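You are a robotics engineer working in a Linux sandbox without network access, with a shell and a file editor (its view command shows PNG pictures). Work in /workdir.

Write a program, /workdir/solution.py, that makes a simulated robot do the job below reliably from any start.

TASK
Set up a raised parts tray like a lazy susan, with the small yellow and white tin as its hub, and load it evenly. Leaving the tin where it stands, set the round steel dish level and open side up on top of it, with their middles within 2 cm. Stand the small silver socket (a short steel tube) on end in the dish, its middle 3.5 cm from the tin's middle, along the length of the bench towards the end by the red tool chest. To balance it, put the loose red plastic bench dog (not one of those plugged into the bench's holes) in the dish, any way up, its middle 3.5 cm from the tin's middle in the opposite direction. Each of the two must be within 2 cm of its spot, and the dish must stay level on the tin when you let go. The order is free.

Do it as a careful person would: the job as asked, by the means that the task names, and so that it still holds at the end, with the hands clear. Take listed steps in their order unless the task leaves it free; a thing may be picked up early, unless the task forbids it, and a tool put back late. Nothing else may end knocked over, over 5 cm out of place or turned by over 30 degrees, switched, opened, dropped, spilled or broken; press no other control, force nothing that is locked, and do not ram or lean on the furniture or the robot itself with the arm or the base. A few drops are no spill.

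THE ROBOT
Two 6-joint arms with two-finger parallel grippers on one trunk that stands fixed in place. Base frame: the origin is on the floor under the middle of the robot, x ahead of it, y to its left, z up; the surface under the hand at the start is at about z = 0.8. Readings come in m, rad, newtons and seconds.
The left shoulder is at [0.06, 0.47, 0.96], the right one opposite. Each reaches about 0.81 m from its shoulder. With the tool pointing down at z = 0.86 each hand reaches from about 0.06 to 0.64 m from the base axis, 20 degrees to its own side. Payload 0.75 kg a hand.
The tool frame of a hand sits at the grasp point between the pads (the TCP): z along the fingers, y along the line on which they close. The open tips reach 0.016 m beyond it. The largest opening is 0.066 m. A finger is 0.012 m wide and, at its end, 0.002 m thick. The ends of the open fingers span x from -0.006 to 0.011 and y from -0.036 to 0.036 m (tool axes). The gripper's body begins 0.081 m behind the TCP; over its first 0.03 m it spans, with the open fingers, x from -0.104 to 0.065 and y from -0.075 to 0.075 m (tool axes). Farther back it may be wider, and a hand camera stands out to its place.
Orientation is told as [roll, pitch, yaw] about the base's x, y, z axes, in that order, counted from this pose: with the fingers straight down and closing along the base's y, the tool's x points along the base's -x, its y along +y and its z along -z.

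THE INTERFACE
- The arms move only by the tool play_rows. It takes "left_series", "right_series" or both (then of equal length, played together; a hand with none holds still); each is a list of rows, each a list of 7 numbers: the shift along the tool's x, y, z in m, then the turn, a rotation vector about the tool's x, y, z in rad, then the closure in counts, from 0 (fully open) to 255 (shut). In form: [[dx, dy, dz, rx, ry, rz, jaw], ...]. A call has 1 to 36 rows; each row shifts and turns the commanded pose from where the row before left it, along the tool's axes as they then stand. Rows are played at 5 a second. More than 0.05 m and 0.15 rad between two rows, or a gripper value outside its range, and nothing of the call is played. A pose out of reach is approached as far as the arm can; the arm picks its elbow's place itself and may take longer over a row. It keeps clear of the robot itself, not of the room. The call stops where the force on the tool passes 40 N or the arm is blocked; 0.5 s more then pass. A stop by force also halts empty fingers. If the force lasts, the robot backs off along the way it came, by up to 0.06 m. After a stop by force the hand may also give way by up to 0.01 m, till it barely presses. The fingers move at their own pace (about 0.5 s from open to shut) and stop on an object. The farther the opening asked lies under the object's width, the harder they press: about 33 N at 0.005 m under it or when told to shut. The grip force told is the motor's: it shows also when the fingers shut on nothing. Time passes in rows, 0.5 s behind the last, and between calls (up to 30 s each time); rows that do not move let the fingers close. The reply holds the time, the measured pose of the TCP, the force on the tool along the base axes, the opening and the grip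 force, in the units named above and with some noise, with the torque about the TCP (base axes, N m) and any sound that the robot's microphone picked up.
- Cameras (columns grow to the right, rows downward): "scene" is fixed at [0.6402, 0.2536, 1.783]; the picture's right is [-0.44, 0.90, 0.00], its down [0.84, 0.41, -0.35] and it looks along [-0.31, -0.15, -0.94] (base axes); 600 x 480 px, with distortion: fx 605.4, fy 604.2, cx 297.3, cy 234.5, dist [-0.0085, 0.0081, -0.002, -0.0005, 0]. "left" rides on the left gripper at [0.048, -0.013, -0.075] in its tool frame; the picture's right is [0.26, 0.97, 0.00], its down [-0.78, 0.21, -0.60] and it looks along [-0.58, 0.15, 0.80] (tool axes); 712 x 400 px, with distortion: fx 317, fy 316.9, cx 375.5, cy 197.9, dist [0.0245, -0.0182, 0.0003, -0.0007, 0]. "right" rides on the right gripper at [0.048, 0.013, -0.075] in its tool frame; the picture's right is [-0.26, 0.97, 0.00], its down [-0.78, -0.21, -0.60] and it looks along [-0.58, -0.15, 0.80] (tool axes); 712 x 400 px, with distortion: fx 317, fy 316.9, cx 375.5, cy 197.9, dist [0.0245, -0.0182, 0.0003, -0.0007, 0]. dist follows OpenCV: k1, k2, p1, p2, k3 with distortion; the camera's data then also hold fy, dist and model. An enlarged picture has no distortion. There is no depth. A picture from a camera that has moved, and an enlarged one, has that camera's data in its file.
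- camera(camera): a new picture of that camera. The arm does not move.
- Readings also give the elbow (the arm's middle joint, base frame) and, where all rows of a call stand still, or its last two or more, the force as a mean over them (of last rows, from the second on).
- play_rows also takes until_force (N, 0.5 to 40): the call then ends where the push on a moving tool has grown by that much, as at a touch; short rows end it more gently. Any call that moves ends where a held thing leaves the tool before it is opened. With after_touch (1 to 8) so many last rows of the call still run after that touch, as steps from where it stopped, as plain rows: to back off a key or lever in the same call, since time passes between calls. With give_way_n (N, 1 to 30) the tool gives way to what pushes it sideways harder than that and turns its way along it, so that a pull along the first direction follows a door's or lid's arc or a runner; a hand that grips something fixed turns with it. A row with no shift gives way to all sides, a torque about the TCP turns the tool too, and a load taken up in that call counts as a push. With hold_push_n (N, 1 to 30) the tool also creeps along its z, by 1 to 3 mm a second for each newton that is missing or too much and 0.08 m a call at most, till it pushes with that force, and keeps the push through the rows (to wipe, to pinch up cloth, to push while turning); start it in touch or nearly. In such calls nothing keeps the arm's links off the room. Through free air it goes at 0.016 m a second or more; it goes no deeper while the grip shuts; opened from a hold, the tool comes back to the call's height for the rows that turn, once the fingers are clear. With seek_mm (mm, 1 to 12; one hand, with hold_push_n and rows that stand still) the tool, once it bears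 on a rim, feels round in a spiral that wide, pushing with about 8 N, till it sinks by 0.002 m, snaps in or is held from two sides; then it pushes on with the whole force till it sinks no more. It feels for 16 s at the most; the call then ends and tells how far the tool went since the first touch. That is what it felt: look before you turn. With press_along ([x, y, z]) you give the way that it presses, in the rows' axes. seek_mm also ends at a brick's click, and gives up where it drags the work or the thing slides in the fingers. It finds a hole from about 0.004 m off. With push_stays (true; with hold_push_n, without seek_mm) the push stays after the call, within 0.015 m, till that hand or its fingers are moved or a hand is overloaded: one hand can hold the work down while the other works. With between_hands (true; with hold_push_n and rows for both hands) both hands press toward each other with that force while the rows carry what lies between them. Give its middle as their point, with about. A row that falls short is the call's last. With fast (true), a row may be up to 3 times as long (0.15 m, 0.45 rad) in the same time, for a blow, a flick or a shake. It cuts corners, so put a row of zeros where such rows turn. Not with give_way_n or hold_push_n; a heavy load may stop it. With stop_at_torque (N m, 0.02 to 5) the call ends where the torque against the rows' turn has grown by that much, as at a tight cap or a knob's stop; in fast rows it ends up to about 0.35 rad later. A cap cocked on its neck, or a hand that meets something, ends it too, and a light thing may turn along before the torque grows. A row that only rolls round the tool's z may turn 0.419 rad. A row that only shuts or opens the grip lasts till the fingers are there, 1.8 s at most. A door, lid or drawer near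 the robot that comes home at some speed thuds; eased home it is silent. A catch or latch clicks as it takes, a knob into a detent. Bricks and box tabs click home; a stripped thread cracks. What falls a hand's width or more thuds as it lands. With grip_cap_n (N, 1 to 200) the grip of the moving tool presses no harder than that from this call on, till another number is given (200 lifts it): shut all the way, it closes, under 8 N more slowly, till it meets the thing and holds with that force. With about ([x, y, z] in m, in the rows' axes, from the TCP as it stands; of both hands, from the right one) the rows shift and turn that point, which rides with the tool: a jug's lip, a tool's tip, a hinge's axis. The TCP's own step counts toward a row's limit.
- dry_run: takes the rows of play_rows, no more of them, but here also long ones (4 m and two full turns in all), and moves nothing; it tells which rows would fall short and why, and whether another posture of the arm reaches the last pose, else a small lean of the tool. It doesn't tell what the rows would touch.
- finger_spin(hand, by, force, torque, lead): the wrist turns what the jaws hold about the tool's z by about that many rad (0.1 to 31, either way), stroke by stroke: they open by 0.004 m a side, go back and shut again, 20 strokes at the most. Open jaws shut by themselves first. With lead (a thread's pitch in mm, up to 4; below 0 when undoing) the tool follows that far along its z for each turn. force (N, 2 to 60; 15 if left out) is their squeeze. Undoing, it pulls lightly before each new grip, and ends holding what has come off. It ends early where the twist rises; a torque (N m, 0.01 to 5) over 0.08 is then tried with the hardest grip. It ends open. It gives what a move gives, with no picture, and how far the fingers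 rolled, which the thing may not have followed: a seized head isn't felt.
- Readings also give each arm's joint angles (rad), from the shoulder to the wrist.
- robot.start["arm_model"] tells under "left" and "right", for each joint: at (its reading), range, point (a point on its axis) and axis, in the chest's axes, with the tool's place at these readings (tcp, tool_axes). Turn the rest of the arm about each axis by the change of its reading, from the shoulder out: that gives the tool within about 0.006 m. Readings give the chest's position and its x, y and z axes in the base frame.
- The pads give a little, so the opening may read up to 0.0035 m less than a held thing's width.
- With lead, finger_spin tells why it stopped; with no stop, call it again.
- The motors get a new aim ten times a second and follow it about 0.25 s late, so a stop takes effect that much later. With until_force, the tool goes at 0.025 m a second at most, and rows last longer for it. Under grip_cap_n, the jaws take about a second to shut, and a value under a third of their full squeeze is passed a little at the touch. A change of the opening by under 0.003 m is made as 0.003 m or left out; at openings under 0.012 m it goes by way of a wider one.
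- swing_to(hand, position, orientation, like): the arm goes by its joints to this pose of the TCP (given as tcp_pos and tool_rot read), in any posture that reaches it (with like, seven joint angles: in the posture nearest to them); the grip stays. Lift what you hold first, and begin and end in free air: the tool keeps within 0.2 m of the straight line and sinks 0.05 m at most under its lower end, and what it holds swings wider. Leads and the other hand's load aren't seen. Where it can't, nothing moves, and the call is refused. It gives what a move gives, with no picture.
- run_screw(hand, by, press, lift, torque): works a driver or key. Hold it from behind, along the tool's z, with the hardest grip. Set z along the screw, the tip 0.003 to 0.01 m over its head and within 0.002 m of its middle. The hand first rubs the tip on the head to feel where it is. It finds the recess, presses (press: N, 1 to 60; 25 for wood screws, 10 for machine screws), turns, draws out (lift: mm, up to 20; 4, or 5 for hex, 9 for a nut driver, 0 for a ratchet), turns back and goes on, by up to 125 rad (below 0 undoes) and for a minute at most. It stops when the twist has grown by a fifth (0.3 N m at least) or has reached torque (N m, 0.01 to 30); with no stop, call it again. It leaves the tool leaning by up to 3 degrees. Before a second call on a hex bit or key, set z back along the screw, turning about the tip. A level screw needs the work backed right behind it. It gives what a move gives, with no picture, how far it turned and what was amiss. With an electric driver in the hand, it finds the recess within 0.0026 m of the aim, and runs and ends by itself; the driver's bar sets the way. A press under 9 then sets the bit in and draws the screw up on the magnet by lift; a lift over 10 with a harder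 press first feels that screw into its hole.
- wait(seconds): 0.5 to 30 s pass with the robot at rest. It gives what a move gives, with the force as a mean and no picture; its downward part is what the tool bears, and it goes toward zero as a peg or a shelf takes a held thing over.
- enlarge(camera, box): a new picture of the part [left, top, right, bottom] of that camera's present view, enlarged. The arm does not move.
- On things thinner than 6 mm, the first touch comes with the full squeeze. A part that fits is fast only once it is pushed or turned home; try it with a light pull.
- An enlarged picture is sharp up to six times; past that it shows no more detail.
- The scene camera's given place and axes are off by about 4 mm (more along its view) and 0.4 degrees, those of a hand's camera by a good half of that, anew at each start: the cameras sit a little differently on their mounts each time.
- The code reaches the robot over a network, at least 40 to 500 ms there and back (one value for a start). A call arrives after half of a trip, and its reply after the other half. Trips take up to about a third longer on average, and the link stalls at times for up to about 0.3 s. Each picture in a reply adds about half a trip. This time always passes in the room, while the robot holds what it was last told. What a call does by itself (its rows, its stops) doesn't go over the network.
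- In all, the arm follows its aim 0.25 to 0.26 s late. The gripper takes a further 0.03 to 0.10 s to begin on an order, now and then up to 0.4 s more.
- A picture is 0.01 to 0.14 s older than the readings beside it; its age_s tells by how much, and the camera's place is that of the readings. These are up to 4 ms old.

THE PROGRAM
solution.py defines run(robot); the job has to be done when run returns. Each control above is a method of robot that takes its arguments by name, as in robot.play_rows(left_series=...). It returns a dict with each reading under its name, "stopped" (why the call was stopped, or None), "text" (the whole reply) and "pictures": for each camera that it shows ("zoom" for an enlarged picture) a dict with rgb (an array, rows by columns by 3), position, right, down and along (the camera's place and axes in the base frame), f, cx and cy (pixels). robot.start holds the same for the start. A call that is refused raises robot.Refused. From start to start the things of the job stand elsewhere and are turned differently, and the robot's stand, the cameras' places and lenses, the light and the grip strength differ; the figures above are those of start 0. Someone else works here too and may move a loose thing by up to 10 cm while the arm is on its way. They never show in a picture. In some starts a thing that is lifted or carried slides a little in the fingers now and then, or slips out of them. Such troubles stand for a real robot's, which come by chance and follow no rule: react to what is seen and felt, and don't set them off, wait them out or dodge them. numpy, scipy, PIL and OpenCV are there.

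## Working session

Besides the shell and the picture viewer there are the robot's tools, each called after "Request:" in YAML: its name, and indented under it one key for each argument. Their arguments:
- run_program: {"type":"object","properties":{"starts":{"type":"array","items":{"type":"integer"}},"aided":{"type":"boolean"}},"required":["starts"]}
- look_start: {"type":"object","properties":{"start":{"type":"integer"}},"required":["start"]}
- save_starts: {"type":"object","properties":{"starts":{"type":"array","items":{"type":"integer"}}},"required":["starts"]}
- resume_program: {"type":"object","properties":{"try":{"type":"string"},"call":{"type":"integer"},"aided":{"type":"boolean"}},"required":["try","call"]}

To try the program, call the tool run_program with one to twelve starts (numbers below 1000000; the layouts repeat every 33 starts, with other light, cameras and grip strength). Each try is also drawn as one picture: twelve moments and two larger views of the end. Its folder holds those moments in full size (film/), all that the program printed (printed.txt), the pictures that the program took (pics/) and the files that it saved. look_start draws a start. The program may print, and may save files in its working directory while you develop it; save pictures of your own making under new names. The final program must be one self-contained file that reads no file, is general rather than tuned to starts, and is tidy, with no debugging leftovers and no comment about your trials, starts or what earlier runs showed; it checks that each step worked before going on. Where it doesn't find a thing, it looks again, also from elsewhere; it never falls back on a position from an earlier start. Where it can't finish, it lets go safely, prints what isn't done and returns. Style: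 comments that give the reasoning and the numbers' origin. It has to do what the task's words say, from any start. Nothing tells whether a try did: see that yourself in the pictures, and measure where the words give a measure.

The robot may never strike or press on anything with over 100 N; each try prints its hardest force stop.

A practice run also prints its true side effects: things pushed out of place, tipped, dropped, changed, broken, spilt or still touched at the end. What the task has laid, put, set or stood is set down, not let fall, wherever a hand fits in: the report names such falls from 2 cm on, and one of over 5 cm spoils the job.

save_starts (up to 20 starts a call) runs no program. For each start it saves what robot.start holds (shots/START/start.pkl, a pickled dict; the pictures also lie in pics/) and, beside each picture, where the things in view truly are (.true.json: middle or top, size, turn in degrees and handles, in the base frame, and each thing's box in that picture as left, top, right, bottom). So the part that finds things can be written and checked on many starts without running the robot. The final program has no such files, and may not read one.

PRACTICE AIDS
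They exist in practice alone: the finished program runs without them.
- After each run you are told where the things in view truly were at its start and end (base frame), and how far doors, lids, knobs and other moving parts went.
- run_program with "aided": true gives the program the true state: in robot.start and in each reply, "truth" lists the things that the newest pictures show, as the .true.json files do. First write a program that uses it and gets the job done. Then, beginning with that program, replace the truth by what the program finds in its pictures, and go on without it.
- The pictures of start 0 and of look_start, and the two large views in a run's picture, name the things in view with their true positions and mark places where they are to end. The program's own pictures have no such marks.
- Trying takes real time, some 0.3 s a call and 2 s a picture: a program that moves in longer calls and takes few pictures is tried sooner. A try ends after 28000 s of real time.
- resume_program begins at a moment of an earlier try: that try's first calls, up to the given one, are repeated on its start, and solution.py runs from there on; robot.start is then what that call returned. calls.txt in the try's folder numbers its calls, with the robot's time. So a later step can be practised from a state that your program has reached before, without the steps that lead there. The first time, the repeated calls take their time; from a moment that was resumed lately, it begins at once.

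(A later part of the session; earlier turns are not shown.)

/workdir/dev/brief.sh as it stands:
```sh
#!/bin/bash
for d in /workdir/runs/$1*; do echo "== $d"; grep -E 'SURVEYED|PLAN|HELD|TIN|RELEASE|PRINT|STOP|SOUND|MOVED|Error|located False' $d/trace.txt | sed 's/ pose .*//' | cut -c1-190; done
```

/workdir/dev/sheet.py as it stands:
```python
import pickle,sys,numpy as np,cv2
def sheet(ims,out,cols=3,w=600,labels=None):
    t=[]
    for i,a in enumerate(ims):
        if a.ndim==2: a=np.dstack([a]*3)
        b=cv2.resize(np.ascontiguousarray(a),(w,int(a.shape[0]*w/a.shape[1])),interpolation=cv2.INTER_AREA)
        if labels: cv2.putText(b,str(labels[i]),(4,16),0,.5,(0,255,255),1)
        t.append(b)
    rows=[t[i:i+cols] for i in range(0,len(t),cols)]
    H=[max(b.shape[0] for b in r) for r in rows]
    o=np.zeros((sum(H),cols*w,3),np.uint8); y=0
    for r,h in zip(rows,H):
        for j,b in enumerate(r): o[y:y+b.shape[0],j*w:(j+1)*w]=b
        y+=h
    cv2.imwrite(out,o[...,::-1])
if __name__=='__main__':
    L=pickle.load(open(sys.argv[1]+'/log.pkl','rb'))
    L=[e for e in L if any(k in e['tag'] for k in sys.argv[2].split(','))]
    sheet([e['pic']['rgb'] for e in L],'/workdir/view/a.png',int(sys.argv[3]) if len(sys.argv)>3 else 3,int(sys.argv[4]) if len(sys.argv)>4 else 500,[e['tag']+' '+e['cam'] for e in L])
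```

```bash
cd /workdir && for s in 2 4 6 8; do dev/brief.sh 012_start$s | grep -v "located False" | head -34 | cut -c1-165; done
```

```text
== /workdir/runs/012_start2
[  3.5 c13 p11] SURVEYED dish 0.82 [-0.4  1.   0. ] tin 0.79 [0. 0. 0.] dog 0.96 [0.8 0.2 0.5] socket 1.15 [0.9 0.1 0. ]
[  3.5 c13 p11] PLAN dish left cost 0.91 spot [317.1  40.3 872. ] tilt 20 width 0.002
[ 25.1 c24 p15] MOVED steel parts dish [0.434, 0.326, 0.821] -> [0.43, 0.328, 0.823] tilt 2 since pic 15
[ 26.3 c27 p17]   HELD dish [ 9.5 61.6 35.1] lean 1 width 2.5 | true [ 9.2 61.2 34.1] err [0.2 0.4 0.9] tilt 1 foot 0.817
[ 31.1 c30 p19]   HELD dish [ 8.6 62.1 35.9] lean 1 width 2.5 | true [ 8.4 61.5 35.5] err [0.2 0.6 0.4] tilt 0 foot 0.904
[ 36.0 c33 p21]   HELD dish [ 8.5 63.3 37.7] lean 1 width 2.5 | true [ 9.1 62.4 37.1] err [-0.6  0.9  0.6] tilt 1 foot 0.911
[ 49.8 c44 p22] RELEASE dish foot over support -4.2
[ 58.1 c51 p25] SURVEYED tin 0.79 [0. 0. 0.] dish 0.75 [ 1.2 -0.4  0.9] dog 0.96 [0.8 0.2 0.5] socket 1.15 [0.9 0.2 0. ]
[ 71.5 c56 p26] TIN moved [0. 0. 0.] fit 0.79 err [0. 0. 0.]
[ 71.5 c56 p26] PLAN socket right cost 1.29 spot [317.1  75.3 886. ] tilt 15 width 0.018
[ 94.0 c69 p31]   HELD socket [ 3.3 -0.   7.2] lean 0 width 15.9 | true [ 3.8 -0.   6.7] err [-0.5  0.   0.5] tilt 1 foot 0.821
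[ 98.1 c70 p31] PRINT scenario drop
[ 99.5 c71 p31] SOUND heard: thud
[100.5 c72 p31] PRINT Setback: the socket has slipped out.
[107.7 c84 p41] SURVEYED tin 0.79 [0. 0. 0.] dish 0.75 [ 1.2 -0.5  0.9] dog 0.96 [0.8 0.2 0.5] socket 1.10 [-0.2  0.   0. ]
[107.7 c84 p41] PLAN socket right cost 1.36 spot [317.1  75.3 886. ] tilt 20 width 0.018
[118.4 c86 p41] MOVED bench dog [0.453, -0.124, 0.82] -> [0.455, -0.069, 0.829] tilt 102 since pic 41
[118.4 c87 p42] MOVED bench dog [0.455, -0.069, 0.829] -> [0.454, -0.052, 0.827] tilt 120 since pic 41
[120.9 c88 p42] MOVED bench dog [0.454, -0.052, 0.827] -> [0.461, -0.039, 0.813] tilt 90 since pic 42
[133.1 c99 p46]   HELD socket [ 4.2 -0.   7.7] lean 0 width 15.8 | true [ 4.8 -0.2  7.1] err [-0.6  0.2  0.6] tilt 1 foot 0.819
[135.4 c101 p47]   HELD socket [ 4.2 -0.   7.7] lean 0 width 15.8 | true [4.7 0.1 7. ] err [-0.5 -0.1  0.7] tilt 1 foot 0.93
[139.2 c103 p48]   HELD socket [ 4.2 -0.   7.7] lean 0 width 15.8 | true [ 3.  -2.2  6.9] err [1.2 2.1 0.8] tilt 1 foot 0.911
[150.3 c113 p49] RELEASE socket foot over support -2.1
[159.3 c127 p59] SURVEYED tin 0.79 [0. 0. 0.] dish 0.75 [ 1.2 -0.3  0.9] dog 0.99 [0.5 0.5 0.5] socket 0.84 [0.2 0.6 0.1]
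[159.3 c127 p59] PRINT Setback: no hand can get at the dog.
[159.3 c130 p62] SURVEYED tin 0.79 [0. 0. 0.] dish 0.75 [ 1.2 -0.3  0.9] dog 0.99 [0.5 0.5 0.5] socket 0.81 [0.1 0.7 0.1]
[159.3 c130 p62] PRINT Setback: no hand can get at the dog.
[159.3 c133 p65] SURVEYED tin 0.79 [0. 0. 0.] dish 0.75 [ 1.3 -0.2  0.9] dog 1.00 [0.6 0.5 0.5] socket 0.82 [0.1 0.7 0.1]
[159.3 c133 p65] PRINT Setback: no hand can get at the dog.
[159.3 c136 p68] SURVEYED tin 0.79 [0. 0. 0.] dish 0.75 [ 1.2 -0.3  0.9] dog 0.99 [0.6 0.6 0.5] socket 0.81 [0.1 0.7 0.1]
[159.3 c136 p68] PRINT Setback: no hand can get at the dog.
[159.3 c139 p71] SURVEYED tin 0.79 [0. 0. 0.] dish 0.75 [ 1.2 -0.3  0.9] dog 0.99 [0.6 0.5 0.5] socket 0.82 [0.1 0.7 0.1]
[159.3 c139 p71] PRINT Setback: no hand can get at the dog.
== /workdir/runs/012_start4
[  3.7 c12 p10] SURVEYED dish 0.77 [ 1.3 -0.   0. ] tin 0.79 [0. 0. 0.] dog 0.95 [-1.7 -0.2  0.5] socket 1.08 [-0.1 -1.2  0. ]
[  3.7 c12 p10] PLAN dish left cost 0.91 spot [339.4  54.3 872. ] tilt 20 width 0.002
[ 29.6 c23 p14] MOVED steel parts dish [0.337, 0.232, 0.821] -> [0.342, 0.231, 0.823] tilt 2 since pic 14
[ 30.9 c26 p16]   HELD dish [ -4.7 -60.4  35.6] lean 2 width 2.5 | true [ -2.8 -60.6  36.3] err [-1.9  0.2 -0.7] tilt 2 foot 0.815
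[ 35.2 c29 p18]   HELD dish [ -4.4 -60.6  36.1] lean 2 width 2.5 | true [ -3.9 -61.4  36.3] err [-0.5  0.8 -0.2] tilt 2 foot 0.904
[ 40.3 c32 p20]   HELD dish [ -4.  -60.8  36.9] lean 0 width 2.5 | true [ -3.9 -60.7  36.5] err [-0.1 -0.   0.4] tilt 1 foot 0.914
[ 54.9 c42 p21] RELEASE dish foot over support -1.5
[ 65.2 c49 p24] SURVEYED tin 0.79 [-1.  1.  0.] dish 0.78 [ 0.5 -0.2  0.9] dog 0.95 [-1.7 -0.2  0.5] socket 1.01 [-0.1 -1.3  0. ]
[ 79.9 c54 p25] TIN moved [0. 0. 0.] fit 0.79 err [-1.  1.  0.]
[ 79.9 c54 p25] PLAN socket right cost 1.70 spot [339.4  89.3 886. ] tilt 28 width 0.018
[101.8 c67 p30]   HELD socket [ 3.8 -0.   8.8] lean 0 width 16.0 | true [2.6 0.7 9.3] err [ 1.2 -0.7 -0.5] tilt 0 foot 0.823
[104.9 c69 p31]   HELD socket [ 3.8 -0.   8.8] lean 0 width 16.0 | true [3.  0.4 9.5] err [ 0.9 -0.4 -0.7] tilt 0 foot 0.928
[108.5 c70 p31] PRINT scenario drop
[113.1 c74 p32]   HELD socket [ 3.8 -0.   8.8] lean 26 width 16.0 | true [10.7  0.  29.4] err [ -6.9  -0.  -20.6] tilt 2 foot 0.888
[120.3 c79 p33] RELEASE socket foot over support 19.6
[130.1 c86 p36] SURVEYED tin 0.79 [-1.  1.  0.] dish 0.78 [ 0.7 -0.   0.9] dog 0.95 [-1.7 -0.2  0.5] socket 0.79 [0.6 0.1 0.2]
[130.1 c86 p36] PLAN dog right cost 1.18 spot [339.4  19.3 886. ] tilt 10 width 0.027
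[156.0 c99 p41]   HELD dog [ 4.5 -0.1 15.9] lean 1 width 26.9 | true [ 4.9 -1.3 14.7] err [-0.4  1.2  1.2] tilt 0 foot 0.822
[159.7 c101 p42]   HELD dog [ 4.4  0.  15.9] lean 1 width 26.9 | true [ 4.7 -1.1 14.8] err [-0.3  1.1  1.1] tilt 1 foot 0.862
[164.5 c103 p43]   HELD dog [ 4.7  0.3 15.6] lean 1 width 26.9 | true [ 5.4 -0.3 14.9] err [-0.7  0.6  0.7] tilt 1 foot 0.92
[179.4 c115 p44] RELEASE dog foot over support 0.0
[189.3 c122 p47] SURVEYED tin 0.79 [-1.  1.  0.] dish 0.77 [-0.1 -0.6  0.9] dog 0.95 [-0.   0.2  0.6] socket 0.74 [ 1.1 -0.2  0.2]
[189.3 c122 p47] PRINT The dish is on the tin, with the socket and the dog at their spots.
== /workdir/runs/012_start6
[  4.3 c14 p12] SURVEYED dish 0.84 [ 1.4 -1.   0. ] tin 0.80 [0. 0. 0.] dog 1.00 [ 5.5 -5.2  0.5] socket 1.08 [-1.1  0.8  0. ]
[  4.3 c14 p12] PLAN dish left cost 1.90 spot [ 470. -112.  872.] tilt 25 width 0.002
[ 15.8 c17 p13] PRINT Setback: the left hand cannot take the dish.
[ 25.3 c24 p17] SURVEYED dish 0.84 [ 1.5 -1.   0. ] tin 0.80 [0.1 0.  0. ] dog 1.00 [ 5.7 -5.2  0.5] socket 1.08 [-1.3  0.7  0. ]
[ 25.3 c24 p17] PLAN dish left cost 0.86 spot [400.  40. 800.] tilt 20 width 0.002
[ 50.1 c38 p23]   HELD dish [ -0.2 -60.7  36.5] lean 2 width 2.5 | true [  1.8 -60.2  35.8] err [-2.  -0.5  0.6] tilt 1 foot 0.814
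[ 53.6 c41 p25]   HELD dish [ -0.2 -60.6  36.5] lean 2 width 2.5 | true [  1.6 -60.9  35.9] err [-1.8  0.3  0.6] tilt 1 foot 0.849
[ 57.9 c44 p27]   HELD dish [  0.1 -60.5  36. ] lean 0 width 2.5 | true [  0.8 -60.5  35.9] err [-0.6 -0.   0.1] tilt 1 foot 0.843
[ 70.3 c54 p28] RELEASE dish foot over support -0.2
[ 82.4 c63 p32] SURVEYED dish 0.86 [ 0.9 -0.5  0.1] tin 0.80 [0.1 0.  0. ] dog 1.00 [ 5.6 -5.2  0.5] socket 1.09 [-1.3  0.7  0. ]
[ 82.4 c63 p32] PLAN dish right cost 0.90 spot [ 470.  -111.9  872. ] tilt 20 width 0.002
[105.0 c79 p38]   HELD dish [ -4.3 -60.6  34.8] lean 2 width 2.8 | true [ -4.5 -59.5  34. ] err [ 0.1 -1.2  0.9] tilt 2 foot 0.813
[109.2 c82 p40]   HELD dish [ -3.5 -60.1  34.1] lean 3 width 2.8 | true [ -3.2 -58.9  35.1] err [-0.3 -1.1 -1. ] tilt 2 foot 0.9
[114.5 c85 p42]   HELD dish [ -4.1 -60.5  34.5] lean 0 width 2.8 | true [ -3.8 -60.7  35.9] err [-0.3  0.2 -1.5] tilt 1 foot 0.912
[125.4 c94 p43] RELEASE dish foot over support 1.1
[134.3 c101 p46] SURVEYED tin 0.80 [-0.9 -1.   0. ] dish 0.80 [0.5 0.1 0.6] dog 1.00 [ 5.6 -5.2  0.5] socket 1.09 [-1.1  0.8  0. ]
[150.3 c106 p47] TIN moved [0. 0. 0.] fit 0.80 err [-0.9 -1.   0. ]
[150.3 c106 p47] PLAN socket right cost 0.88 spot [470.  -76.9 886. ] tilt 10 width 0.018
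[171.6 c118 p51] PRINT scenario drop
[176.7 c121 p51] PRINT Setback: the socket has slipped out.
[186.3 c136 p63] SURVEYED tin 0.80 [-0.9 -1.   0. ] dish 0.80 [ 0.4 -0.2  0.6] dog 1.00 [ 5.6 -5.2  0.5] socket 1.07 [-1.4  0.8  1. ]
[186.3 c136 p63] PLAN dog right cost 0.95 spot [ 470.  -146.9  886. ] tilt nan width 0.027
[214.1 c149 p68]   HELD dog [ 5.  -0.3 16.5] lean 1 width 26.9 | true [ 3.7 -0.6 14.9] err [1.2 0.3 1.6] tilt 0 foot 0.823
[216.9 c151 p69]   HELD dog [ 5.   0.1 16.1] lean 2 width 26.9 | true [ 5.  -1.7 13.9] err [0.  1.8 2.3] tilt 0 foot 0.859
[221.6 c153 p70]   HELD dog [ 5.1  0.4 15.5] lean 1 width 26.9 | true [ 6.2 -0.7 14.1] err [-1.   1.   1.4] tilt 1 foot 0.908
[232.2 c163 p71] RELEASE dog foot over support -1.5
[242.6 c170 p74] SURVEYED tin 0.80 [-0.9 -1.   0. ] dish 0.75 [-0.1  0.6  0.6] dog 0.86 [-1.4  0.3  0.6] socket 1.09 [-1.3  0.8  1. ]
[242.6 c170 p74] PLAN socket right cost 4.41 spot [470.  -76.9 886. ] tilt 45 width 0.018
[267.7 c184 p79]   HELD socket [ 2.7 -0.  11.7] lean 90 width 18.2 | true [ 3.9 -1.1 11.2] err [-1.2  1.1  0.5] tilt 90 foot 0.818
[276.2 c186 p80]   HELD socket [ 2.7 -0.  11.7] lean 22 width 18.2 | true [ 2.3 -0.4 10.6] err [0.4 0.4 1.1] tilt 158 foot 0.922
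[280.1 c188 p81]   HELD socket [ 2.7 -0.  11.7] lean 1 width 18.2 | true [ 2.9 -0.9 12.1] err [-0.2  0.9 -0.4] tilt 179 foot 0.906
[287.0 c195 p82] RELEASE socket foot over support 6.8
[289.0 c196 p82] MOVED thirteen millimetre socket [0.47, -0.075, 0.907] -> [0.471, -0.075, 0.9] tilt 180 since pic 82
== /workdir/runs/012_start8
[ 70.5 c38 p20] SURVEYED dish 0.79 at [450.3  98.7 821. ] dog 0.99 at [ 347.1 -269.9  820.5] socket 1.11 at [ 478.1 -226.1  814. ]
[ 70.5 c38 p20] PRINT Setback: the tin is not to be seen.
[143.3 c74 p40] SURVEYED dish 0.78 at [450.3  98.8 821. ] dog 0.99 at [ 347.1 -269.9  820.5] socket 1.10 at [ 478.1 -226.1  814. ]
[143.3 c74 p40] PRINT Setback: the tin is not to be seen.
[212.7 c110 p60] SURVEYED dish 0.78 at [450.3  98.8 821. ] dog 0.99 at [ 347.1 -269.9  820.5] socket 1.11 at [ 478.1 -226.1  814. ]
[212.7 c110 p60] PRINT Setback: the tin is not to be seen.
[285.4 c146 p80] SURVEYED dish 0.78 at [450.3  98.8 821. ] dog 0.99 at [ 347.  -269.8  820.5] socket 1.11 at [ 478.1 -226.1  814. ]
[285.4 c146 p80] PRINT Setback: the tin is not to be seen.
[355.8 c182 p100] SURVEYED dish 0.78 at [450.3  98.8 821. ] dog 0.99 at [ 347.1 -269.9  820.5] socket 1.10 at [ 478.1 -226.1  814. ]
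[355.8 c182 p100] PRINT Setback: the tin is not to be seen.
[425.9 c218 p120] SURVEYED dish 0.78 at [450.3  98.8 821. ] dog 0.99 at [ 347.1 -269.9  820.5] socket 1.11 at [ 478.1 -226.1  814. ]
[425.9 c218 p120] PRINT Setback: the tin is not to be seen.
[498.5 c254 p140] SURVEYED dish 0.78 at [450.3  98.8 821. ] dog 0.99 at [ 347.2 -270.   820.5] socket 1.11 at [ 478.1 -226.1  814. ]
[498.5 c254 p140] PRINT Setback: the tin is not to be seen.
[569.2 c290 p160] SURVEYED dish 0.78 at [450.3  98.8 821. ] dog 0.99 at [ 347.1 -269.9  820.5] socket 1.11 at [ 478.1 -226.1  814. ]
[569.2 c290 p160] PRINT Setback: the tin is not to be seen.
[650.5 c331 p181] SURVEYED dish 0.78 [-0.3  0.7  0. ] tin 0.52 [0. 0. 0.] dog 0.99 [ 1.5 -1.   0.5] socket 1.11 [ 1.5 -0.2  0. ]
[650.5 c331 p181] PLAN dish left cost 0.89 spot [395.6 -45.9 872. ] tilt 20 width 0.002
[671.1 c345 p187]   HELD dish [ 0.6 62.5 36.1] lean 1 width 3.8 | true [ 0.1 62.2 36.6] err [ 0.5  0.3 -0.5] tilt 1 foot 0.814
[674.5 c346 p187] PRINT scenario drop
[676.1 c347 p187] SOUND heard: thud
[677.1 c348 p187] PRINT Setback: the dish has slipped out.
[682.5 c354 p191] SURVEYED dish 0.79 [0.  0.5 0. ] tin 0.59 [0.4 0.2 0. ] dog 0.99 [ 1.5 -0.9  0.5] socket 1.11 [ 1.5 -0.2  0. ]
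[682.5 c354 p191] PLAN dish left cost 0.89 spot [395.9 -45.7 872. ] tilt 20 width 0.002
[703.2 c367 p195] MOVED steel parts dish [0.455, 0.076, 0.821] -> [0.456, 0.072, 0.822] tilt 2 since pic 195
[704.4 c370 p197]   HELD dish [-2.  61.8 37. ] lean 2 width 2.3 | true [-1.9 61.2 37.1] err [-0.1  0.5 -0.1] tilt 2 foot 0.813
[707.8 c373 p199]   HELD dish [-1.6 61.7 37.2] lean 2 width 2.3 | true [-2.8 60.9 36.1] err [1.2 0.8 1.2] tilt 2 foot 0.913
[711.5 c376 p201]   HELD dish [-1.4 62.5 37.3] lean 1 width 2.3 | true [-1.6 60.6 37.6] err [ 0.2  1.9 -0.3] tilt 1 foot 0.911
[725.5 c388 p202] RELEASE dish foot over support -0.7
[729.5 c390 p202] PRINT Not done: the socket and the dog.
```

```bash
cd /workdir && for s in 9 10; do dev/brief.sh 012_start$s | grep -v "located False" | sed -n '8,52p' | cut -c1-165; done; head -30 runs/012_start8/trace.txt | grep tin | cut -c1-150; python dev/show.py 012_start8 1-12 4 450
```

```text
[ 65.8 c47 p30]   HELD socket [2.8 0.  9.4] lean 0 width 18.3 | true [ 0.7 -3.1  9.4] err [ 2.1  3.1 -0. ] tilt 0 foot 0.822
[ 68.3 c49 p31]   HELD socket [2.8 0.  9.4] lean 0 width 18.3 | true [ 1.  -3.   8.9] err [1.8 3.  0.6] tilt 0 foot 0.834
[ 71.9 c51 p32]   HELD socket [2.8 0.  9.4] lean 1 width 18.3 | true [ 3.2 -2.3  9.2] err [-0.4  2.3  0.2] tilt 1 foot 0.825
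[ 84.2 c61 p33] RELEASE socket foot over support -1.1
[ 96.6 c70 p37] SURVEYED dish 0.76 [-0.1 -1.1  0. ] tin 0.86 [-0.   0.1  0. ] dog 0.96 [-2.  -2.4  0.5] socket 1.10 [-0.   2.7  0.1]
[ 96.6 c70 p37] PLAN dog left cost 1.20 spot [420. -40. 800.] tilt 20 width 0.027
[124.3 c83 p42]   HELD dog [ 5.4  0.4 17.9] lean 2 width 26.9 | true [ 4.4  0.2 15.6] err [1.  0.2 2.3] tilt 0 foot 0.821
[126.5 c84 p42] PRINT scenario drop
[129.3 c86 p42] PRINT Setback: the dog has slipped out.
[137.6 c101 p54] SURVEYED dish 0.76 [-0.1 -1.2  0. ] tin 0.86 [-0.   0.1  0. ] dog 1.03 [-1.5  1.9  0.5] socket 1.10 [-0.   2.7  0.1]
[137.6 c101 p54] PLAN dish left cost 0.91 spot [341.9 141.1 872. ] tilt 20 width 0.002
[166.8 c116 p60]   HELD dish [-2.4 59.3 34.2] lean 3 width 2.3 | true [-1.1 59.9 37.2] err [-1.3 -0.6 -3.1] tilt 2 foot 0.816
[172.9 c119 p62]   HELD dish [-2.4 58.8 33.4] lean 2 width 2.3 | true [-1.3 59.9 35.8] err [-1.2 -1.1 -2.4] tilt 2 foot 0.9
[178.0 c122 p64]   HELD dish [-2.1 57.9 39.9] lean 5 width 2.3 | true [-2.6 60.1 35.6] err [ 0.4 -2.2  4.2] tilt 2 foot 0.908
[195.1 c135 p65] PRINT Setback: the dish finds nothing to rest on.
[196.8 c138 p67]   HELD dish [-1.8 58.2 42. ] lean 3 width 2.3 | true [-2.3 59.9 38.2] err [ 0.6 -1.7  3.8] tilt 3 foot 0.922
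[202.7 c141 p69]   HELD dish [-0.5 58.4 44.6] lean 2 width 2.3 | true [-1.3 60.1 40.4] err [ 0.9 -1.8  4.2] tilt 2 foot 0.841
[218.9 c153 p70] PRINT Setback: the dish finds nothing to rest on.
[221.1 c156 p72]   HELD dish [-0.6 58.1 43.7] lean 1 width 2.3 | true [-1.4 60.7 39.1] err [ 0.7 -2.6  4.6] tilt 4 foot 0.91
[226.0 c159 p74]   HELD dish [-0.3 58.7 44.3] lean 1 width 2.3 | true [-1.8 60.5 40. ] err [ 1.4 -1.9  4.3] tilt 3 foot 0.842
[242.9 c171 p75] RELEASE dish foot over support -8.0
[255.6 c180 p79] SURVEYED dish 0.76 [-1.2 -0.2  0.8] tin 0.84 [0.3 0.6 0. ] dog 1.03 [-1.5  1.8  0.5] socket 1.10 [-0.   2.7  0.1]
[255.6 c180 p79] PLAN dish left cost 0.86 spot [342.2 141.6 872. ] tilt 20 width 0.002
[282.6 c194 p85]   HELD dish [ -1.5 -61.4  37.5] lean 1 width 3.5 | true [ -2.3 -60.7  37. ] err [ 0.8 -0.7  0.5] tilt 2 foot 0.815
[286.4 c197 p87]   HELD dish [ -1.3 -62.   38.8] lean 1 width 3.5 | true [ -1.1 -61.   35.6] err [-0.2 -1.   3.2] tilt 2 foot 0.904
[291.1 c200 p89]   HELD dish [ -1.5 -61.4  38.5] lean 0 width 3.5 | true [ -0.8 -61.3  36.2] err [-0.7 -0.1  2.4] tilt 1 foot 0.914
[307.2 c211 p90] RELEASE dish foot over support -4.3
[318.1 c218 p93] SURVEYED tin 0.84 [-0.7  0.6  0. ] dish 0.62 [-0.7 -0.8  0.7] dog 1.03 [-1.5  1.9  0.5] socket 1.10 [-0.   2.7  0.1]
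[333.4 c223 p94] TIN moved [0. 0. 0.] fit 0.84 err [-0.7  0.6  0. ]
[333.4 c223 p94] PLAN socket left cost 0.79 spot [342.2 176.6 886. ] tilt 0 width 0.018
[355.6 c236 p99]   HELD socket [2.1 0.  7.3] lean 0 width 18.3 | true [-0.4  0.3  6.5] err [ 2.5 -0.3  0.9] tilt 1 foot 0.823
[358.7 c238 p100]   HELD socket [2.1 0.  7.3] lean 0 width 18.3 | true [ 0.1 -0.   5.7] err [2.  0.  1.6] tilt 1 foot 0.937
[362.7 c240 p101]   HELD socket [2.1 0.  7.3] lean 0 width 17.9 | true [1.  0.3 6.1] err [ 1.1 -0.3  1.2] tilt 1 foot 0.913
[376.1 c251 p102] RELEASE socket foot over support -3.8
[385.4 c258 p105] SURVEYED tin 0.84 [-0.7  0.6  0. ] dish 0.62 [-0.8 -0.   0.7] dog 1.03 [-1.5  1.9  0.5] socket 0.79 [0.2 0.2 0.1]
[385.4 c258 p105] PLAN dog left cost 1.77 spot [342.2 106.6 886. ] tilt 10 width 0.044
[412.0 c272 p110]   HELD dog [16.5  0.2 10.6] lean 90 width 44.1 | true [15.  -1.   8.3] err [1.5 1.1 2.3] tilt 90 foot 0.821
[414.9 c274 p111]   HELD dog [16.1  0.3 11.2] lean 89 width 44.1 | true [15.2 -1.9  7.7] err [1.  2.2 3.4] tilt 90 foot 0.856
[420.3 c276 p112]   HELD dog [16.   0.2 10.9] lean 89 width 44.1 | true [17.8 -1.1  8.4] err [-1.8  1.4  2.5] tilt 89 foot 0.913
[435.2 c287 p113] RELEASE dog foot over support -3.8
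[447.0 c294 p116] SURVEYED tin 0.84 [-0.7  0.6  0. ] dish 0.63 [-0.4 -0.1  0.7] dog 0.92 [ 0.4 -0.4  0.7] socket 0.83 [0.3 0.2 0.1]
[447.0 c294 p116] PRINT The dish is on the tin, with the socket and the dog at their spots.
[ 59.2 c50 p25] SURVEYED tin 0.83 [0. 0. 0.] dish 0.73 [-0.3  0.   0.5] dog 0.99 [-0.4  0.3  0.5] socket 1.13 [0.1 2.4 0. ]
[ 72.1 c55 p26] TIN moved [0. 0. 0.] fit 0.83 err [0. 0. 0.]
[ 72.1 c55 p26] PLAN socket right cost 1.21 spot [323.4  58.1 886. ] tilt 15 width 0.018
[ 93.7 c68 p31]   HELD socket [ 1.6 -0.   7.4] lean 0 width 17.4 | true [ 0.4 -1.7  6.3] err [1.3 1.7 1.1] tilt 0 foot 0.822
[ 97.7 c69 p31] PRINT scenario drop
[ 99.2 c70 p31] MOVED bench dog [0.397, -0.091, 0.82] -> [0.418, -0.058, 0.813] tilt 90 since pic 31
[ 99.2 c70 p31] SOUND heard: thud
[100.7 c71 p31] PRINT Setback: the socket has slipped out.
[229.8 c129 p57] SURVEYED tin 0.83 [0. 0. 0.] dish 0.71 [-0.2  0.1  0.5] dog 1.02 [-0.3  0.9  0.5]
[229.8 c129 p57] PLAN dog right cost 2.53 spot [323.4 -11.9 886. ] tilt 30 width 0.044
[253.2 c142 p62]   HELD dog [-8.7 -0.7  4. ] lean 88 width 44.1 | true [-8.1  0.1  0.6] err [-0.7 -0.8  3.4] tilt 90 foot 0.822
[255.8 c144 p63]   HELD dog [-8.4 -0.7  4.3] lean 87 width 44.1 | true [-8.   0.2  0.1] err [-0.4 -0.9  4.2] tilt 90 foot 0.935
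[260.2 c146 p64]   HELD dog [-7.7 -0.3  3.4] lean 89 width 44.1 | true [-7.5 -0.8  2.6] err [-0.2  0.5  0.7] tilt 93 foot 0.908
[269.5 c155 p65] RELEASE dog foot over support 1.0
[385.0 c209 p89] SURVEYED tin 0.83 [0. 0. 0.] dish 0.72 [-0.3 -0.3  0.5] dog 1.03 [0.8 0.5 0.6]
[385.0 c209 p89] PRINT Setback: no hand can get at the socket.
[489.5 c257 p113] SURVEYED tin 0.83 [0. 0. 0.] dish 0.71 [-0.3 -0.3  0.5] dog 1.04 [0.7 0.5 0.6] socket 0.50 [89.5 17.  87. ]
[489.5 c257 p113] PRINT Setback: no hand can get at the socket.
[631.5 c320 p140] SURVEYED tin 0.83 [0. 0. 0.] dish 0.71 [-0.3 -0.3  0.5] dog 1.03 [0.8 0.6 0.6] socket 0.49 [89.5 16.9 87. ]
[631.5 c320 p140] PRINT Setback: no hand can get at the socket.
[725.8 c369 p165] SURVEYED tin 0.83 [0. 0. 0.] dish 0.72 [-0.3 -0.3  0.5] dog 1.03 [0.7 0.5 0.6]
[725.8 c369 p165] PRINT Setback: no hand can get at the socket.
[810.4 c412 p188] SURVEYED tin 0.83 [0. 0. 0.] dish 0.71 [-0.1 -0.4  0.5] dog 1.04 [0.7 0.5 0.6] socket 0.49 [43.  -8.1 87. ]
[810.4 c412 p188] PLAN socket right cost 3.67 spot [323.4  58.1 886. ] tilt 45 width 0.018
[818.8 c415 p189] PRINT Setback: the socket is not where it was.
[911.0 c461 p213] SURVEYED tin 0.83 [0. 0. 0.] dish 0.71 [-0.3 -0.3  0.5] dog 1.03 [0.6 0.5 0.6] socket 0.55 [24.7 25.2 87. ]
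[911.0 c461 p213] PRINT Setback: no hand can get at the socket.
[911.0 c464 p216] SURVEYED tin 0.83 [0. 0. 0.] dish 0.71 [-0.3 -0.3  0.5] dog 1.04 [0.6 0.6 0.6] socket 0.54 [24.9 24.6 87. ]
[911.0 c464 p216] PRINT Setback: no hand can get at the socket.
[911.0 c464 p216] PRINT Not done: the socket.
[  4.2 c12 p10]   rest tin fit 0.04 at [299.6 608.3 836. ] foot 800.0 lean 0.0 | true d [-105.4  654.3    0. ] foot 800 tilt 0
[  4.2 c13 p11]   rest tin fit 0.04 at [433.  608.2 836. ] foot 800.0 lean 0.0 | true d [ 28.  654.2   0. ] foot 800 tilt 0
[  4.2 c14 p12]   rest tin fit 0.06 at [304.2 608.  836. ] foot 800.0 lean 0.0 | true d [-100.8  654.     0. ] foot 800 tilt 0
[  4.2 c15 p13]   rest tin fit 0.08 at [537.8 608.9 836. ] foot 800.0 lean 0.0 | true d [132.8 654.9   0. ] foot 800 tilt 0
[  4.2 c16 p14]   rest tin fit 0.05 at [535.1  61.2 836. ] foot 800.0 lean 0.0 | true d [130.1 107.2   0. ] foot 800 tilt 0
[ 70.5 c36 p18]   rest tin fit 0.12 at [ 522.6 -563.6  836. ] foot 800.0 lean 0.0 | true d [ 117.6 -517.6    0. ] foot 800 tilt 0
[ 70.5 c36 p18]   rest tin fit 0.16 at [ 523.1 -331.6  836. ] foot 800.0 lean 0.0 | true d [ 118.1 -285.6    0. ] foot 800 tilt 0
[ 70.5 c36 p18]   rest tin fit 0.20 at [ 399.9 -107.3  836. ] foot 800.0 lean 0.0 | true d [ -5.1 -61.3   0. ] foot 800 tilt 0
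[ 70.5 c36 p18]   rest tin fit 0.14 at [ 521.1 -245.4  836. ] foot 800.0 lean 0.0 | true d [ 116.1 -199.4    0. ] foot 800 tilt 0
```

View /workdir/view/a.png

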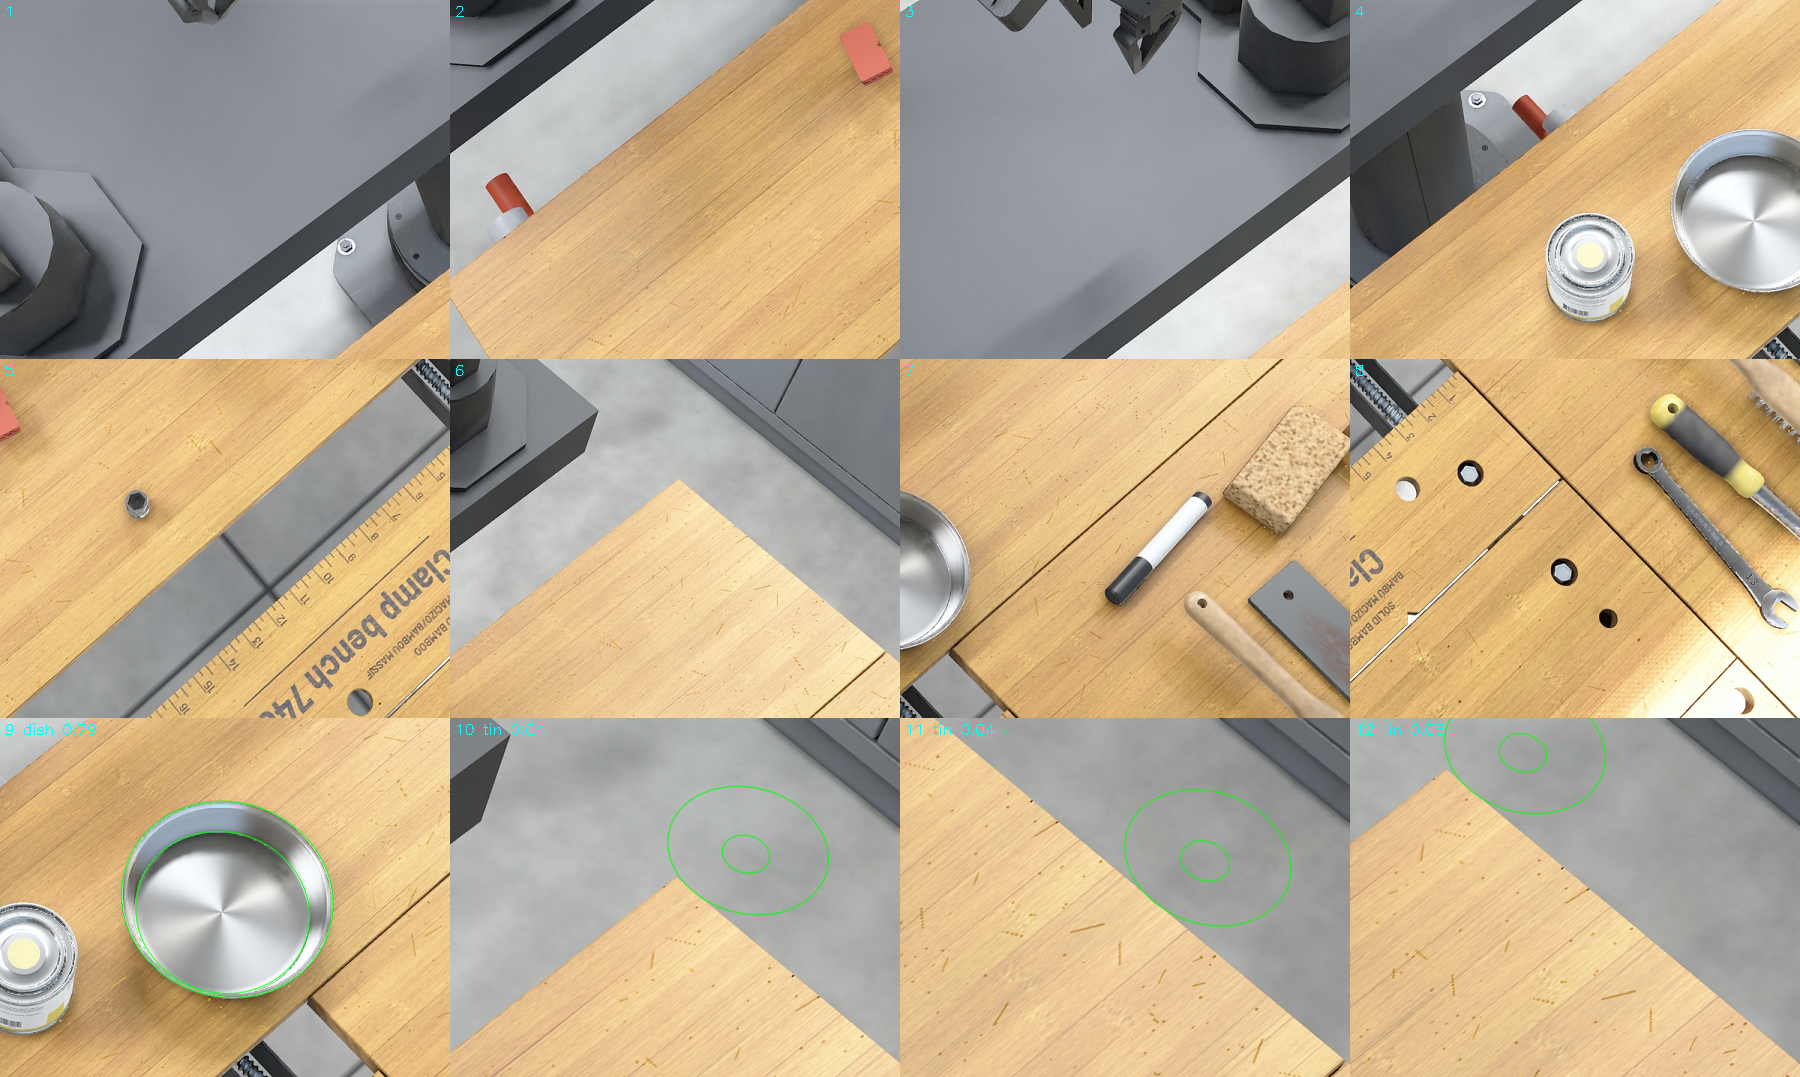

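Request:
save_starts:
  starts: [33,34,35,36,37,38,39,40,41,42,43,44,45,46,47,48,49,50,51,52]

```text
shots/33: start.pkl, pics/000_scene.true.json, pics/000_right.true.json, pics/000_left.true.json
shots/34: start.pkl, pics/000_scene.true.json, pics/000_right.true.json, pics/000_left.true.json
shots/35: start.pkl, pics/000_scene.true.json, pics/000_right.true.json, pics/000_left.true.json
shots/36: start.pkl, pics/000_scene.true.json, pics/000_right.true.json, pics/000_left.true.json
shots/37: start.pkl, pics/000_scene.true.json, pics/000_right.true.json, pics/000_left.true.json
shots/38: start.pkl, pics/000_scene.true.json, pics/000_right.true.json, pics/000_left.true.json
shots/39: start.pkl, pics/000_scene.true.json, pics/000_right.true.json, pics/000_left.true.json
shots/40: start.pkl, pics/000_scene.true.json, pics/000_right.true.json, pics/000_left.true.json
shots/41: start.pkl, pics/000_scene.true.json, pics/000_right.true.json, pics/000_left.true.json
shots/42: start.pkl, pics/000_scene.true.json, pics/000_right.true.json, pics/000_left.true.json
shots/43: start.pkl, pics/000_scene.true.json, pics/000_right.true.json, pics/000_left.true.json
shots/44: start.pkl, pics/000_scene.true.json, pics/000_right.true.json, pics/000_left.true.json
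shots/45: start.pkl, pics/000_scene.true.json, pics/000_right.true.json, pics/000_left.true.json
shots/46: start.pkl, pics/000_scene.true.json, pics/000_right.true.json, pics/000_left.true.json
shots/47: start.pkl, pics/000_scene.true.json, pics/000_right.true.json, pics/000_left.true.json
shots/48: start.pkl, pics/000_scene.true.json, pics/000_right.true.json, pics/000_left.true.json
shots/49: start.pkl, pics/000_scene.true.json, pics/000_right.true.json, pics/000_left.true.json
shots/50: start.pkl, pics/000_scene.true.json, pics/000_right.true.json, pics/000_left.true.json
shots/51: start.pkl, pics/000_scene.true.json, pics/000_right.true.json, pics/000_left.true.json
shots/52: start.pkl, pics/000_scene.true.json, pics/000_right.true.json, pics/000_left.true.json
```

Request:
save_starts:
  starts: [66,67,68,69,70,71,72,73,74,75,76,77,78,79,80,81,82,83,84,85]

```text
shots/66: start.pkl, pics/000_scene.true.json, pics/000_right.true.json, pics/000_left.true.json
shots/67: start.pkl, pics/000_scene.true.json, pics/000_right.true.json, pics/000_left.true.json
shots/68: start.pkl, pics/000_scene.true.json, pics/000_right.true.json, pics/000_left.true.json
shots/69: start.pkl, pics/000_scene.true.json, pics/000_right.true.json, pics/000_left.true.json
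shots/70: start.pkl, pics/000_scene.true.json, pics/000_right.true.json, pics/000_left.true.json
shots/71: start.pkl, pics/000_scene.true.json, pics/000_right.true.json, pics/000_left.true.json
shots/72: start.pkl, pics/000_scene.true.json, pics/000_right.true.json, pics/000_left.true.json
shots/73: start.pkl, pics/000_scene.true.json, pics/000_right.true.json, pics/000_left.true.json
shots/74: start.pkl, pics/000_scene.true.json, pics/000_right.true.json, pics/000_left.true.json
shots/75: start.pkl, pics/000_scene.true.json, pics/000_right.true.json, pics/000_left.true.json
shots/76: start.pkl, pics/000_scene.true.json, pics/000_right.true.json, pics/000_left.true.json
shots/77: start.pkl, pics/000_scene.true.json, pics/000_right.true.json, pics/000_left.true.json
shots/78: start.pkl, pics/000_scene.true.json, pics/000_right.true.json, pics/000_left.true.json
shots/79: start.pkl, pics/000_scene.true.json, pics/000_right.true.json, pics/000_left.true.json
shots/80: start.pkl, pics/000_scene.true.json, pics/000_right.true.json, pics/000_left.true.json
shots/81: start.pkl, pics/000_scene.true.json, pics/000_right.true.json, pics/000_left.true.json
shots/82: start.pkl, pics/000_scene.true.json, pics/000_right.true.json, pics/000_left.true.json
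shots/83: start.pkl, pics/000_scene.true.json, pics/000_right.true.json, pics/000_left.true.json
shots/84: start.pkl, pics/000_scene.true.json, pics/000_right.true.json, pics/000_left.true.json
shots/85: start.pkl, pics/000_scene.true.json, pics/000_right.true.json, pics/000_left.true.json
```

Request:
save_starts:
  starts: [99,100,101,102,103,104,105,106,107,108,109,110,111,112,113,114,115,116,117,118]

```text
shots/99: start.pkl, pics/000_scene.true.json, pics/000_right.true.json, pics/000_left.true.json
shots/100: start.pkl, pics/000_scene.true.json, pics/000_right.true.json, pics/000_left.true.json
shots/101: start.pkl, pics/000_scene.true.json, pics/000_right.true.json, pics/000_left.true.json
shots/102: start.pkl, pics/000_scene.true.json, pics/000_right.true.json, pics/000_left.true.json
shots/103: start.pkl, pics/000_scene.true.json, pics/000_right.true.json, pics/000_left.true.json
shots/104: start.pkl, pics/000_scene.true.json, pics/000_right.true.json, pics/000_left.true.json
shots/105: start.pkl, pics/000_scene.true.json, pics/000_right.true.json, pics/000_left.true.json
shots/106: start.pkl, pics/000_scene.true.json, pics/000_right.true.json, pics/000_left.true.json
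shots/107: start.pkl, pics/000_scene.true.json, pics/000_right.true.json, pics/000_left.true.json
shots/108: start.pkl, pics/000_scene.true.json, pics/000_right.true.json, pics/000_left.true.json
shots/109: start.pkl, pics/000_scene.true.json, pics/000_right.true.json, pics/000_left.true.json
shots/110: start.pkl, pics/000_scene.true.json, pics/000_right.true.json, pics/000_left.true.json
shots/111: start.pkl, pics/000_scene.true.json, pics/000_right.true.json, pics/000_left.true.json
shots/112: start.pkl, pics/000_scene.true.json, pics/000_right.true.json, pics/000_left.true.json
shots/113: start.pkl, pics/000_scene.true.json, pics/000_right.true.json, pics/000_left.true.json
shots/114: start.pkl, pics/000_scene.true.json, pics/000_right.true.json, pics/000_left.true.json
shots/115: start.pkl, pics/000_scene.true.json, pics/000_right.true.json, pics/000_left.true.json
shots/116: start.pkl, pics/000_scene.true.json, pics/000_right.true.json, pics/000_left.true.json
shots/117: start.pkl, pics/000_scene.true.json, pics/000_right.true.json, pics/000_left.true.json
shots/118: start.pkl, pics/000_scene.true.json, pics/000_right.true.json, pics/000_left.true.json
```

```bash
cd /workdir && sed -n '/178.0 c122/,/196.8 c138/p' runs/012_start9/trace.txt | cut -c1-150 | head -30;  sed -n '/280.1 c188/,/289.0 c196/p' runs/012_start6/trace.txt | cut -c1-150; grep -n "rest socket" runs/012_start6/trace.txt | cut -c1-140
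```

```text
[178.0 c122 p64]   fit dish fit 0.47 at [340.7 141.4 931.5] foot 906.2 lean 3.9 | true d [ 2.7  6.4 -2.5] foot 908 tilt 2 moved [ 1.4  0.7 -4. ] 4.7
[178.0 c122 p64]   fit dish fit 0.54 at [340.1 141.8 930.6] foot 904.6 lean 4.6 | true d [ 2.1  6.8 -3.4] foot 908 tilt 2 moved [ 0.8  1.  -4.9] 5.4
[178.0 c122 p64]   fit dish fit 0.54 at [340.3 142.  929.2] foot 902.3 lean 5.4 | true d [ 2.3  7.  -4.8] foot 908 tilt 2 moved [-2.3 -2.   4.8] 5.6
[178.0 c122 p64]   HELD dish [-2.1 57.9 39.9] lean 5 width 2.3 | true [-2.6 60.1 35.6] err [ 0.4 -2.2  4.2] tilt 2 foot 0.908
[181.5 c123 p64]  follow left n 1 to [292.1  96.  931.7] err [-3.  -0.2 -2.2] 0.4deg q [-1.17, 0.57, 1.31, 0.26, 1.32, -0.49] sag [0, -5, 1, 6, -2, 1]
[182.6 c124 p64]  follow left n 1 to [292.1  96.  931.7] err [-0.2 -1.9  0.8] 0.6deg q [-1.17, 0.57, 1.31, 0.25, 1.31, -0.47] sag [0, -4, 2, 6, 2, 0]
[182.6 c125 p65]  look left located True pose [291.7  93.9 931.9] jump [-0.3 -0.1 -0.6] 0.3deg errors [-14.5   8.1   5.7  45.1  24.8  -3.3  12.7   6.8
[184.7 c126 p65]  follow left n 1 to [292.1  96.  927.7] err [-0.3  2.  -1.9] 0.6deg q [-1.16, 0.58, 1.32, 0.26, 1.31, -0.47] sag [0, -4, 2, 6, 2, 0]
[185.8 c127 p65]  follow left n 1 to [292.1  96.  924.7] err [0.9 0.1 0.2] 0.2deg q [-1.16, 0.58, 1.32, 0.26, 1.3, -0.48] sag [0, -4, 2, 6, 2, 0]
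[187.0 c128 p65]  follow left n 1 to [292.1  96.  921.7] err [-0.1  1.1 -3. ] 0.4deg q [-1.16, 0.58, 1.33, 0.26, 1.29, -0.48] sag [0, -4, 2, 6, 2, 0]
[188.1 c129 p65]  follow left n 1 to [292.1  96.  918.7] err [-0.1  1.  -1.1] 0.5deg q [-1.16, 0.59, 1.33, 0.26, 1.29, -0.48] sag [0, -4, 2, 6, 2, 0]
[189.2 c130 p65]  follow left n 1 to [292.1  96.  915.7] err [-0.5  2.  -0. ] 0.5deg q [-1.16, 0.59, 1.34, 0.26, 1.28, -0.48] sag [0, -4, 2, 6, 2, 0]
[190.4 c131 p65]  follow left n 1 to [292.1  96.  912.7] err [-0.1  1.3 -1.7] 0.5deg q [-1.16, 0.59, 1.34, 0.26, 1.27, -0.49] sag [0, -4, 2, 6, 2, 0]
[191.5 c132 p65]  follow left n 1 to [292.1  96.  909.7] err [-0.4  1.  -1.1] 0.3deg q [-1.17, 0.6, 1.35, 0.26, 1.26, -0.49] sag [0, -4, 2, 6, 2, 0]
[192.7 c133 p65]  follow left n 1 to [292.1  96.  906.7] err [-0.7  0.9  0.6] 0.2deg q [-1.17, 0.6, 1.35, 0.26, 1.26, -0.49] sag [0, -4, 2, 6, 2, 0]
[193.8 c134 p65]  follow left n 1 to [292.1  96.  903.7] err [-0.2  0.8  3. ] 0.1deg q [-1.17, 0.6, 1.35, 0.26, 1.25, -0.49] sag [0, -4, 2, 6, 2, 0]
[195.1 c135 p65]  follow left n 1 to [292.1  96.  900.7] err [ 0.2 -0.   4.4] 0.1deg q [-1.17, 0.6, 1.35, 0.26, 1.25, -0.5] sag [0, -4, 2, 6, 2, 0]
[195.1 c135 p65] PRINT Setback: the dish finds nothing to rest on.
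[195.1 c135 p65] SET_DOWN
[196.8 c136 p65]  follow left n 1 to [292.3  95.9 965.1] err [ 0.4 -1.1  0.3] 0.3deg q [-1.16, 0.55, 1.23, 0.25, 1.42, -0.44] sag [0, -7, 8, 8, -2, -2
[196.8 c137 p66]  look left located True pose [292.   95.  965.6] jump [-0.7  0.1  0.2] 0.1deg errors [-15.3   8.    5.6  44.3  27.   -2.5  12.6   6.7
[196.8 c138 p67]   fit dish fit 0.53 at [342.2 141.1 942.8] foot 918.8 lean 2.8 | true d [ 2.2  7.1 -4.2] foot 922 tilt 3 moved [ 0.5  0.9 -1.9] 2.6
[280.1 c188 p81]  look right located True pose [468.8 -89.5 926.5] jump [ 0.  -0.6 -0.3] 0.2deg errors [  2.   -9.   11.9 -28.2   7.4  23.    2.5   4.
[280.1 c188 p81]   HELD socket [ 2.7 -0.  11.7] lean 1 width 18.2 | true [ 2.9 -0.9 12.1] err [-0.2  0.9 -0.4] tilt 179 foot 0.906
[281.5 c189 p81]  follow right n 1 to [469.9 -87.2 924.3] err [-1.1 -0.2 -1.5] 0.4deg q [0.53, 0.71, 1.3, 0.93, 0.89, 1.57] sag [1, 0, -2, 3, 0, 3]
[281.5 c190 p82]  look right located True pose [469.3 -87.2 923. ] jump [0.4 0.2 0.1] 0.0deg errors [  2.   -8.9  11.4 -28.3   6.8  23.4   2.7   4.9  
[282.9 c191 p82]  follow right n 1 to [469.9 -87.2 920.3] err [-0.4 -0.3 -2.4] 0.3deg q [0.52, 0.72, 1.3, 0.94, 0.87, 1.56] sag [1, 0, -2, 3, 0, 3]
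[283.9 c192 p82]  follow right n 1 to [469.9 -87.2 917.3] err [-0.6 -0.5 -0.7] 0.3deg q [0.52, 0.72, 1.31, 0.94, 0.87, 1.55] sag [1, 0, -2, 3, 0, 3]
[284.9 c193 p82]  follow right n 1 to [469.9 -87.2 914.3] err [ 0.1  0.1 -0.4] 0.2deg q [0.53, 0.72, 1.31, 0.95, 0.86, 1.54] sag [1, 0, -2, 3, 0, 3]
[285.8 c194 p82]  follow right n 1 to [469.9 -87.2 911.3] err [1.  1.4 2.1] 0.7deg q [0.53, 0.72, 1.31, 0.96, 0.85, 1.54] sag [1, 0, -2, 3, 0, 3]
[287.0 c195 p82]  follow right n 1 to [469.9 -87.2 908.3] err [0.7 1.4 4.9] 0.8deg q [0.53, 0.72, 1.31, 0.96, 0.85, 1.52] sag [1, 0, -2, 3, 0, 3]
[287.0 c195 p82] RELEASE socket foot over support 6.8
[289.0 c196 p82] MOVED thirteen millimetre socket [0.47, -0.075, 0.907] -> [0.471, -0.075, 0.9] tilt 180 since pic 82
4:[  4.3 c14 p12]   rest socket fit 1.08 at [ 529.9 -297.1  814. ] foot 800.0 lean 0.0 | true d [-1.1  0.9  0. ] foot 800 tilt 0
23:[ 25.3 c24 p17]   rest socket fit 1.08 at [ 529.7 -297.2  814. ] foot 800.0 lean 0.0 | true d [-1.3  0.8  0. ] foot 800 tilt 0
84:[ 82.4 c63 p32]   rest socket fit 1.09 at [ 529.7 -297.2  814. ] foot 800.0 lean 0.0 | true d [-1.3  0.8  0. ] foot 800 tilt 0
143:[134.3 c101 p46]   rest socket fit 1.09 at [ 529.9 -297.1  814. ] foot 800.0 lean 0.0 | true d [-1.1  0.9  0. ] foot 800 tilt 0
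163:[158.1 c109 p48]   rest socket fit 1.08 at [ 529.8 -297.   814. ] foot 800.0 lean 0.0 | true d [-1.2  1.   0. ] foot 800 tilt 0
188:[186.3 c127 p54]   rest socket fit 0.39 at [ 506.8 -265.1  809. ] foot 800.0 lean 90.0 | true d [-8.2  4.9  1. ] foot 795 tilt 90
189:[186.3 c136 p63]   rest socket fit 1.07 at [ 513.6 -269.2  809. ] foot 800.0 lean 90.0 | true d [-1.4  0.8  1. ] foot 795 tilt 90
247:[242.6 c170 p74]   rest socket fit 1.09 at [ 513.7 -269.1  809. ] foot 800.0 lean 90.0 | true d [-1.3  0.9  1. ] foot 795 tilt 90
254:[253.8 c173 p75]   rest socket fit 0.99 at [ 513.8 -269.1  809. ] foot 800.0 lean 90.0 | true d [-1.2  0.9  1. ] foot 795 tilt 90
295:[299.5 c202 p85]   rest socket fit 0.56 at [469.6 -75.3 900. ] foot 886.0 lean 0.0 | true d [-1.4 -0.3  0. ] foot 886 tilt 180
```

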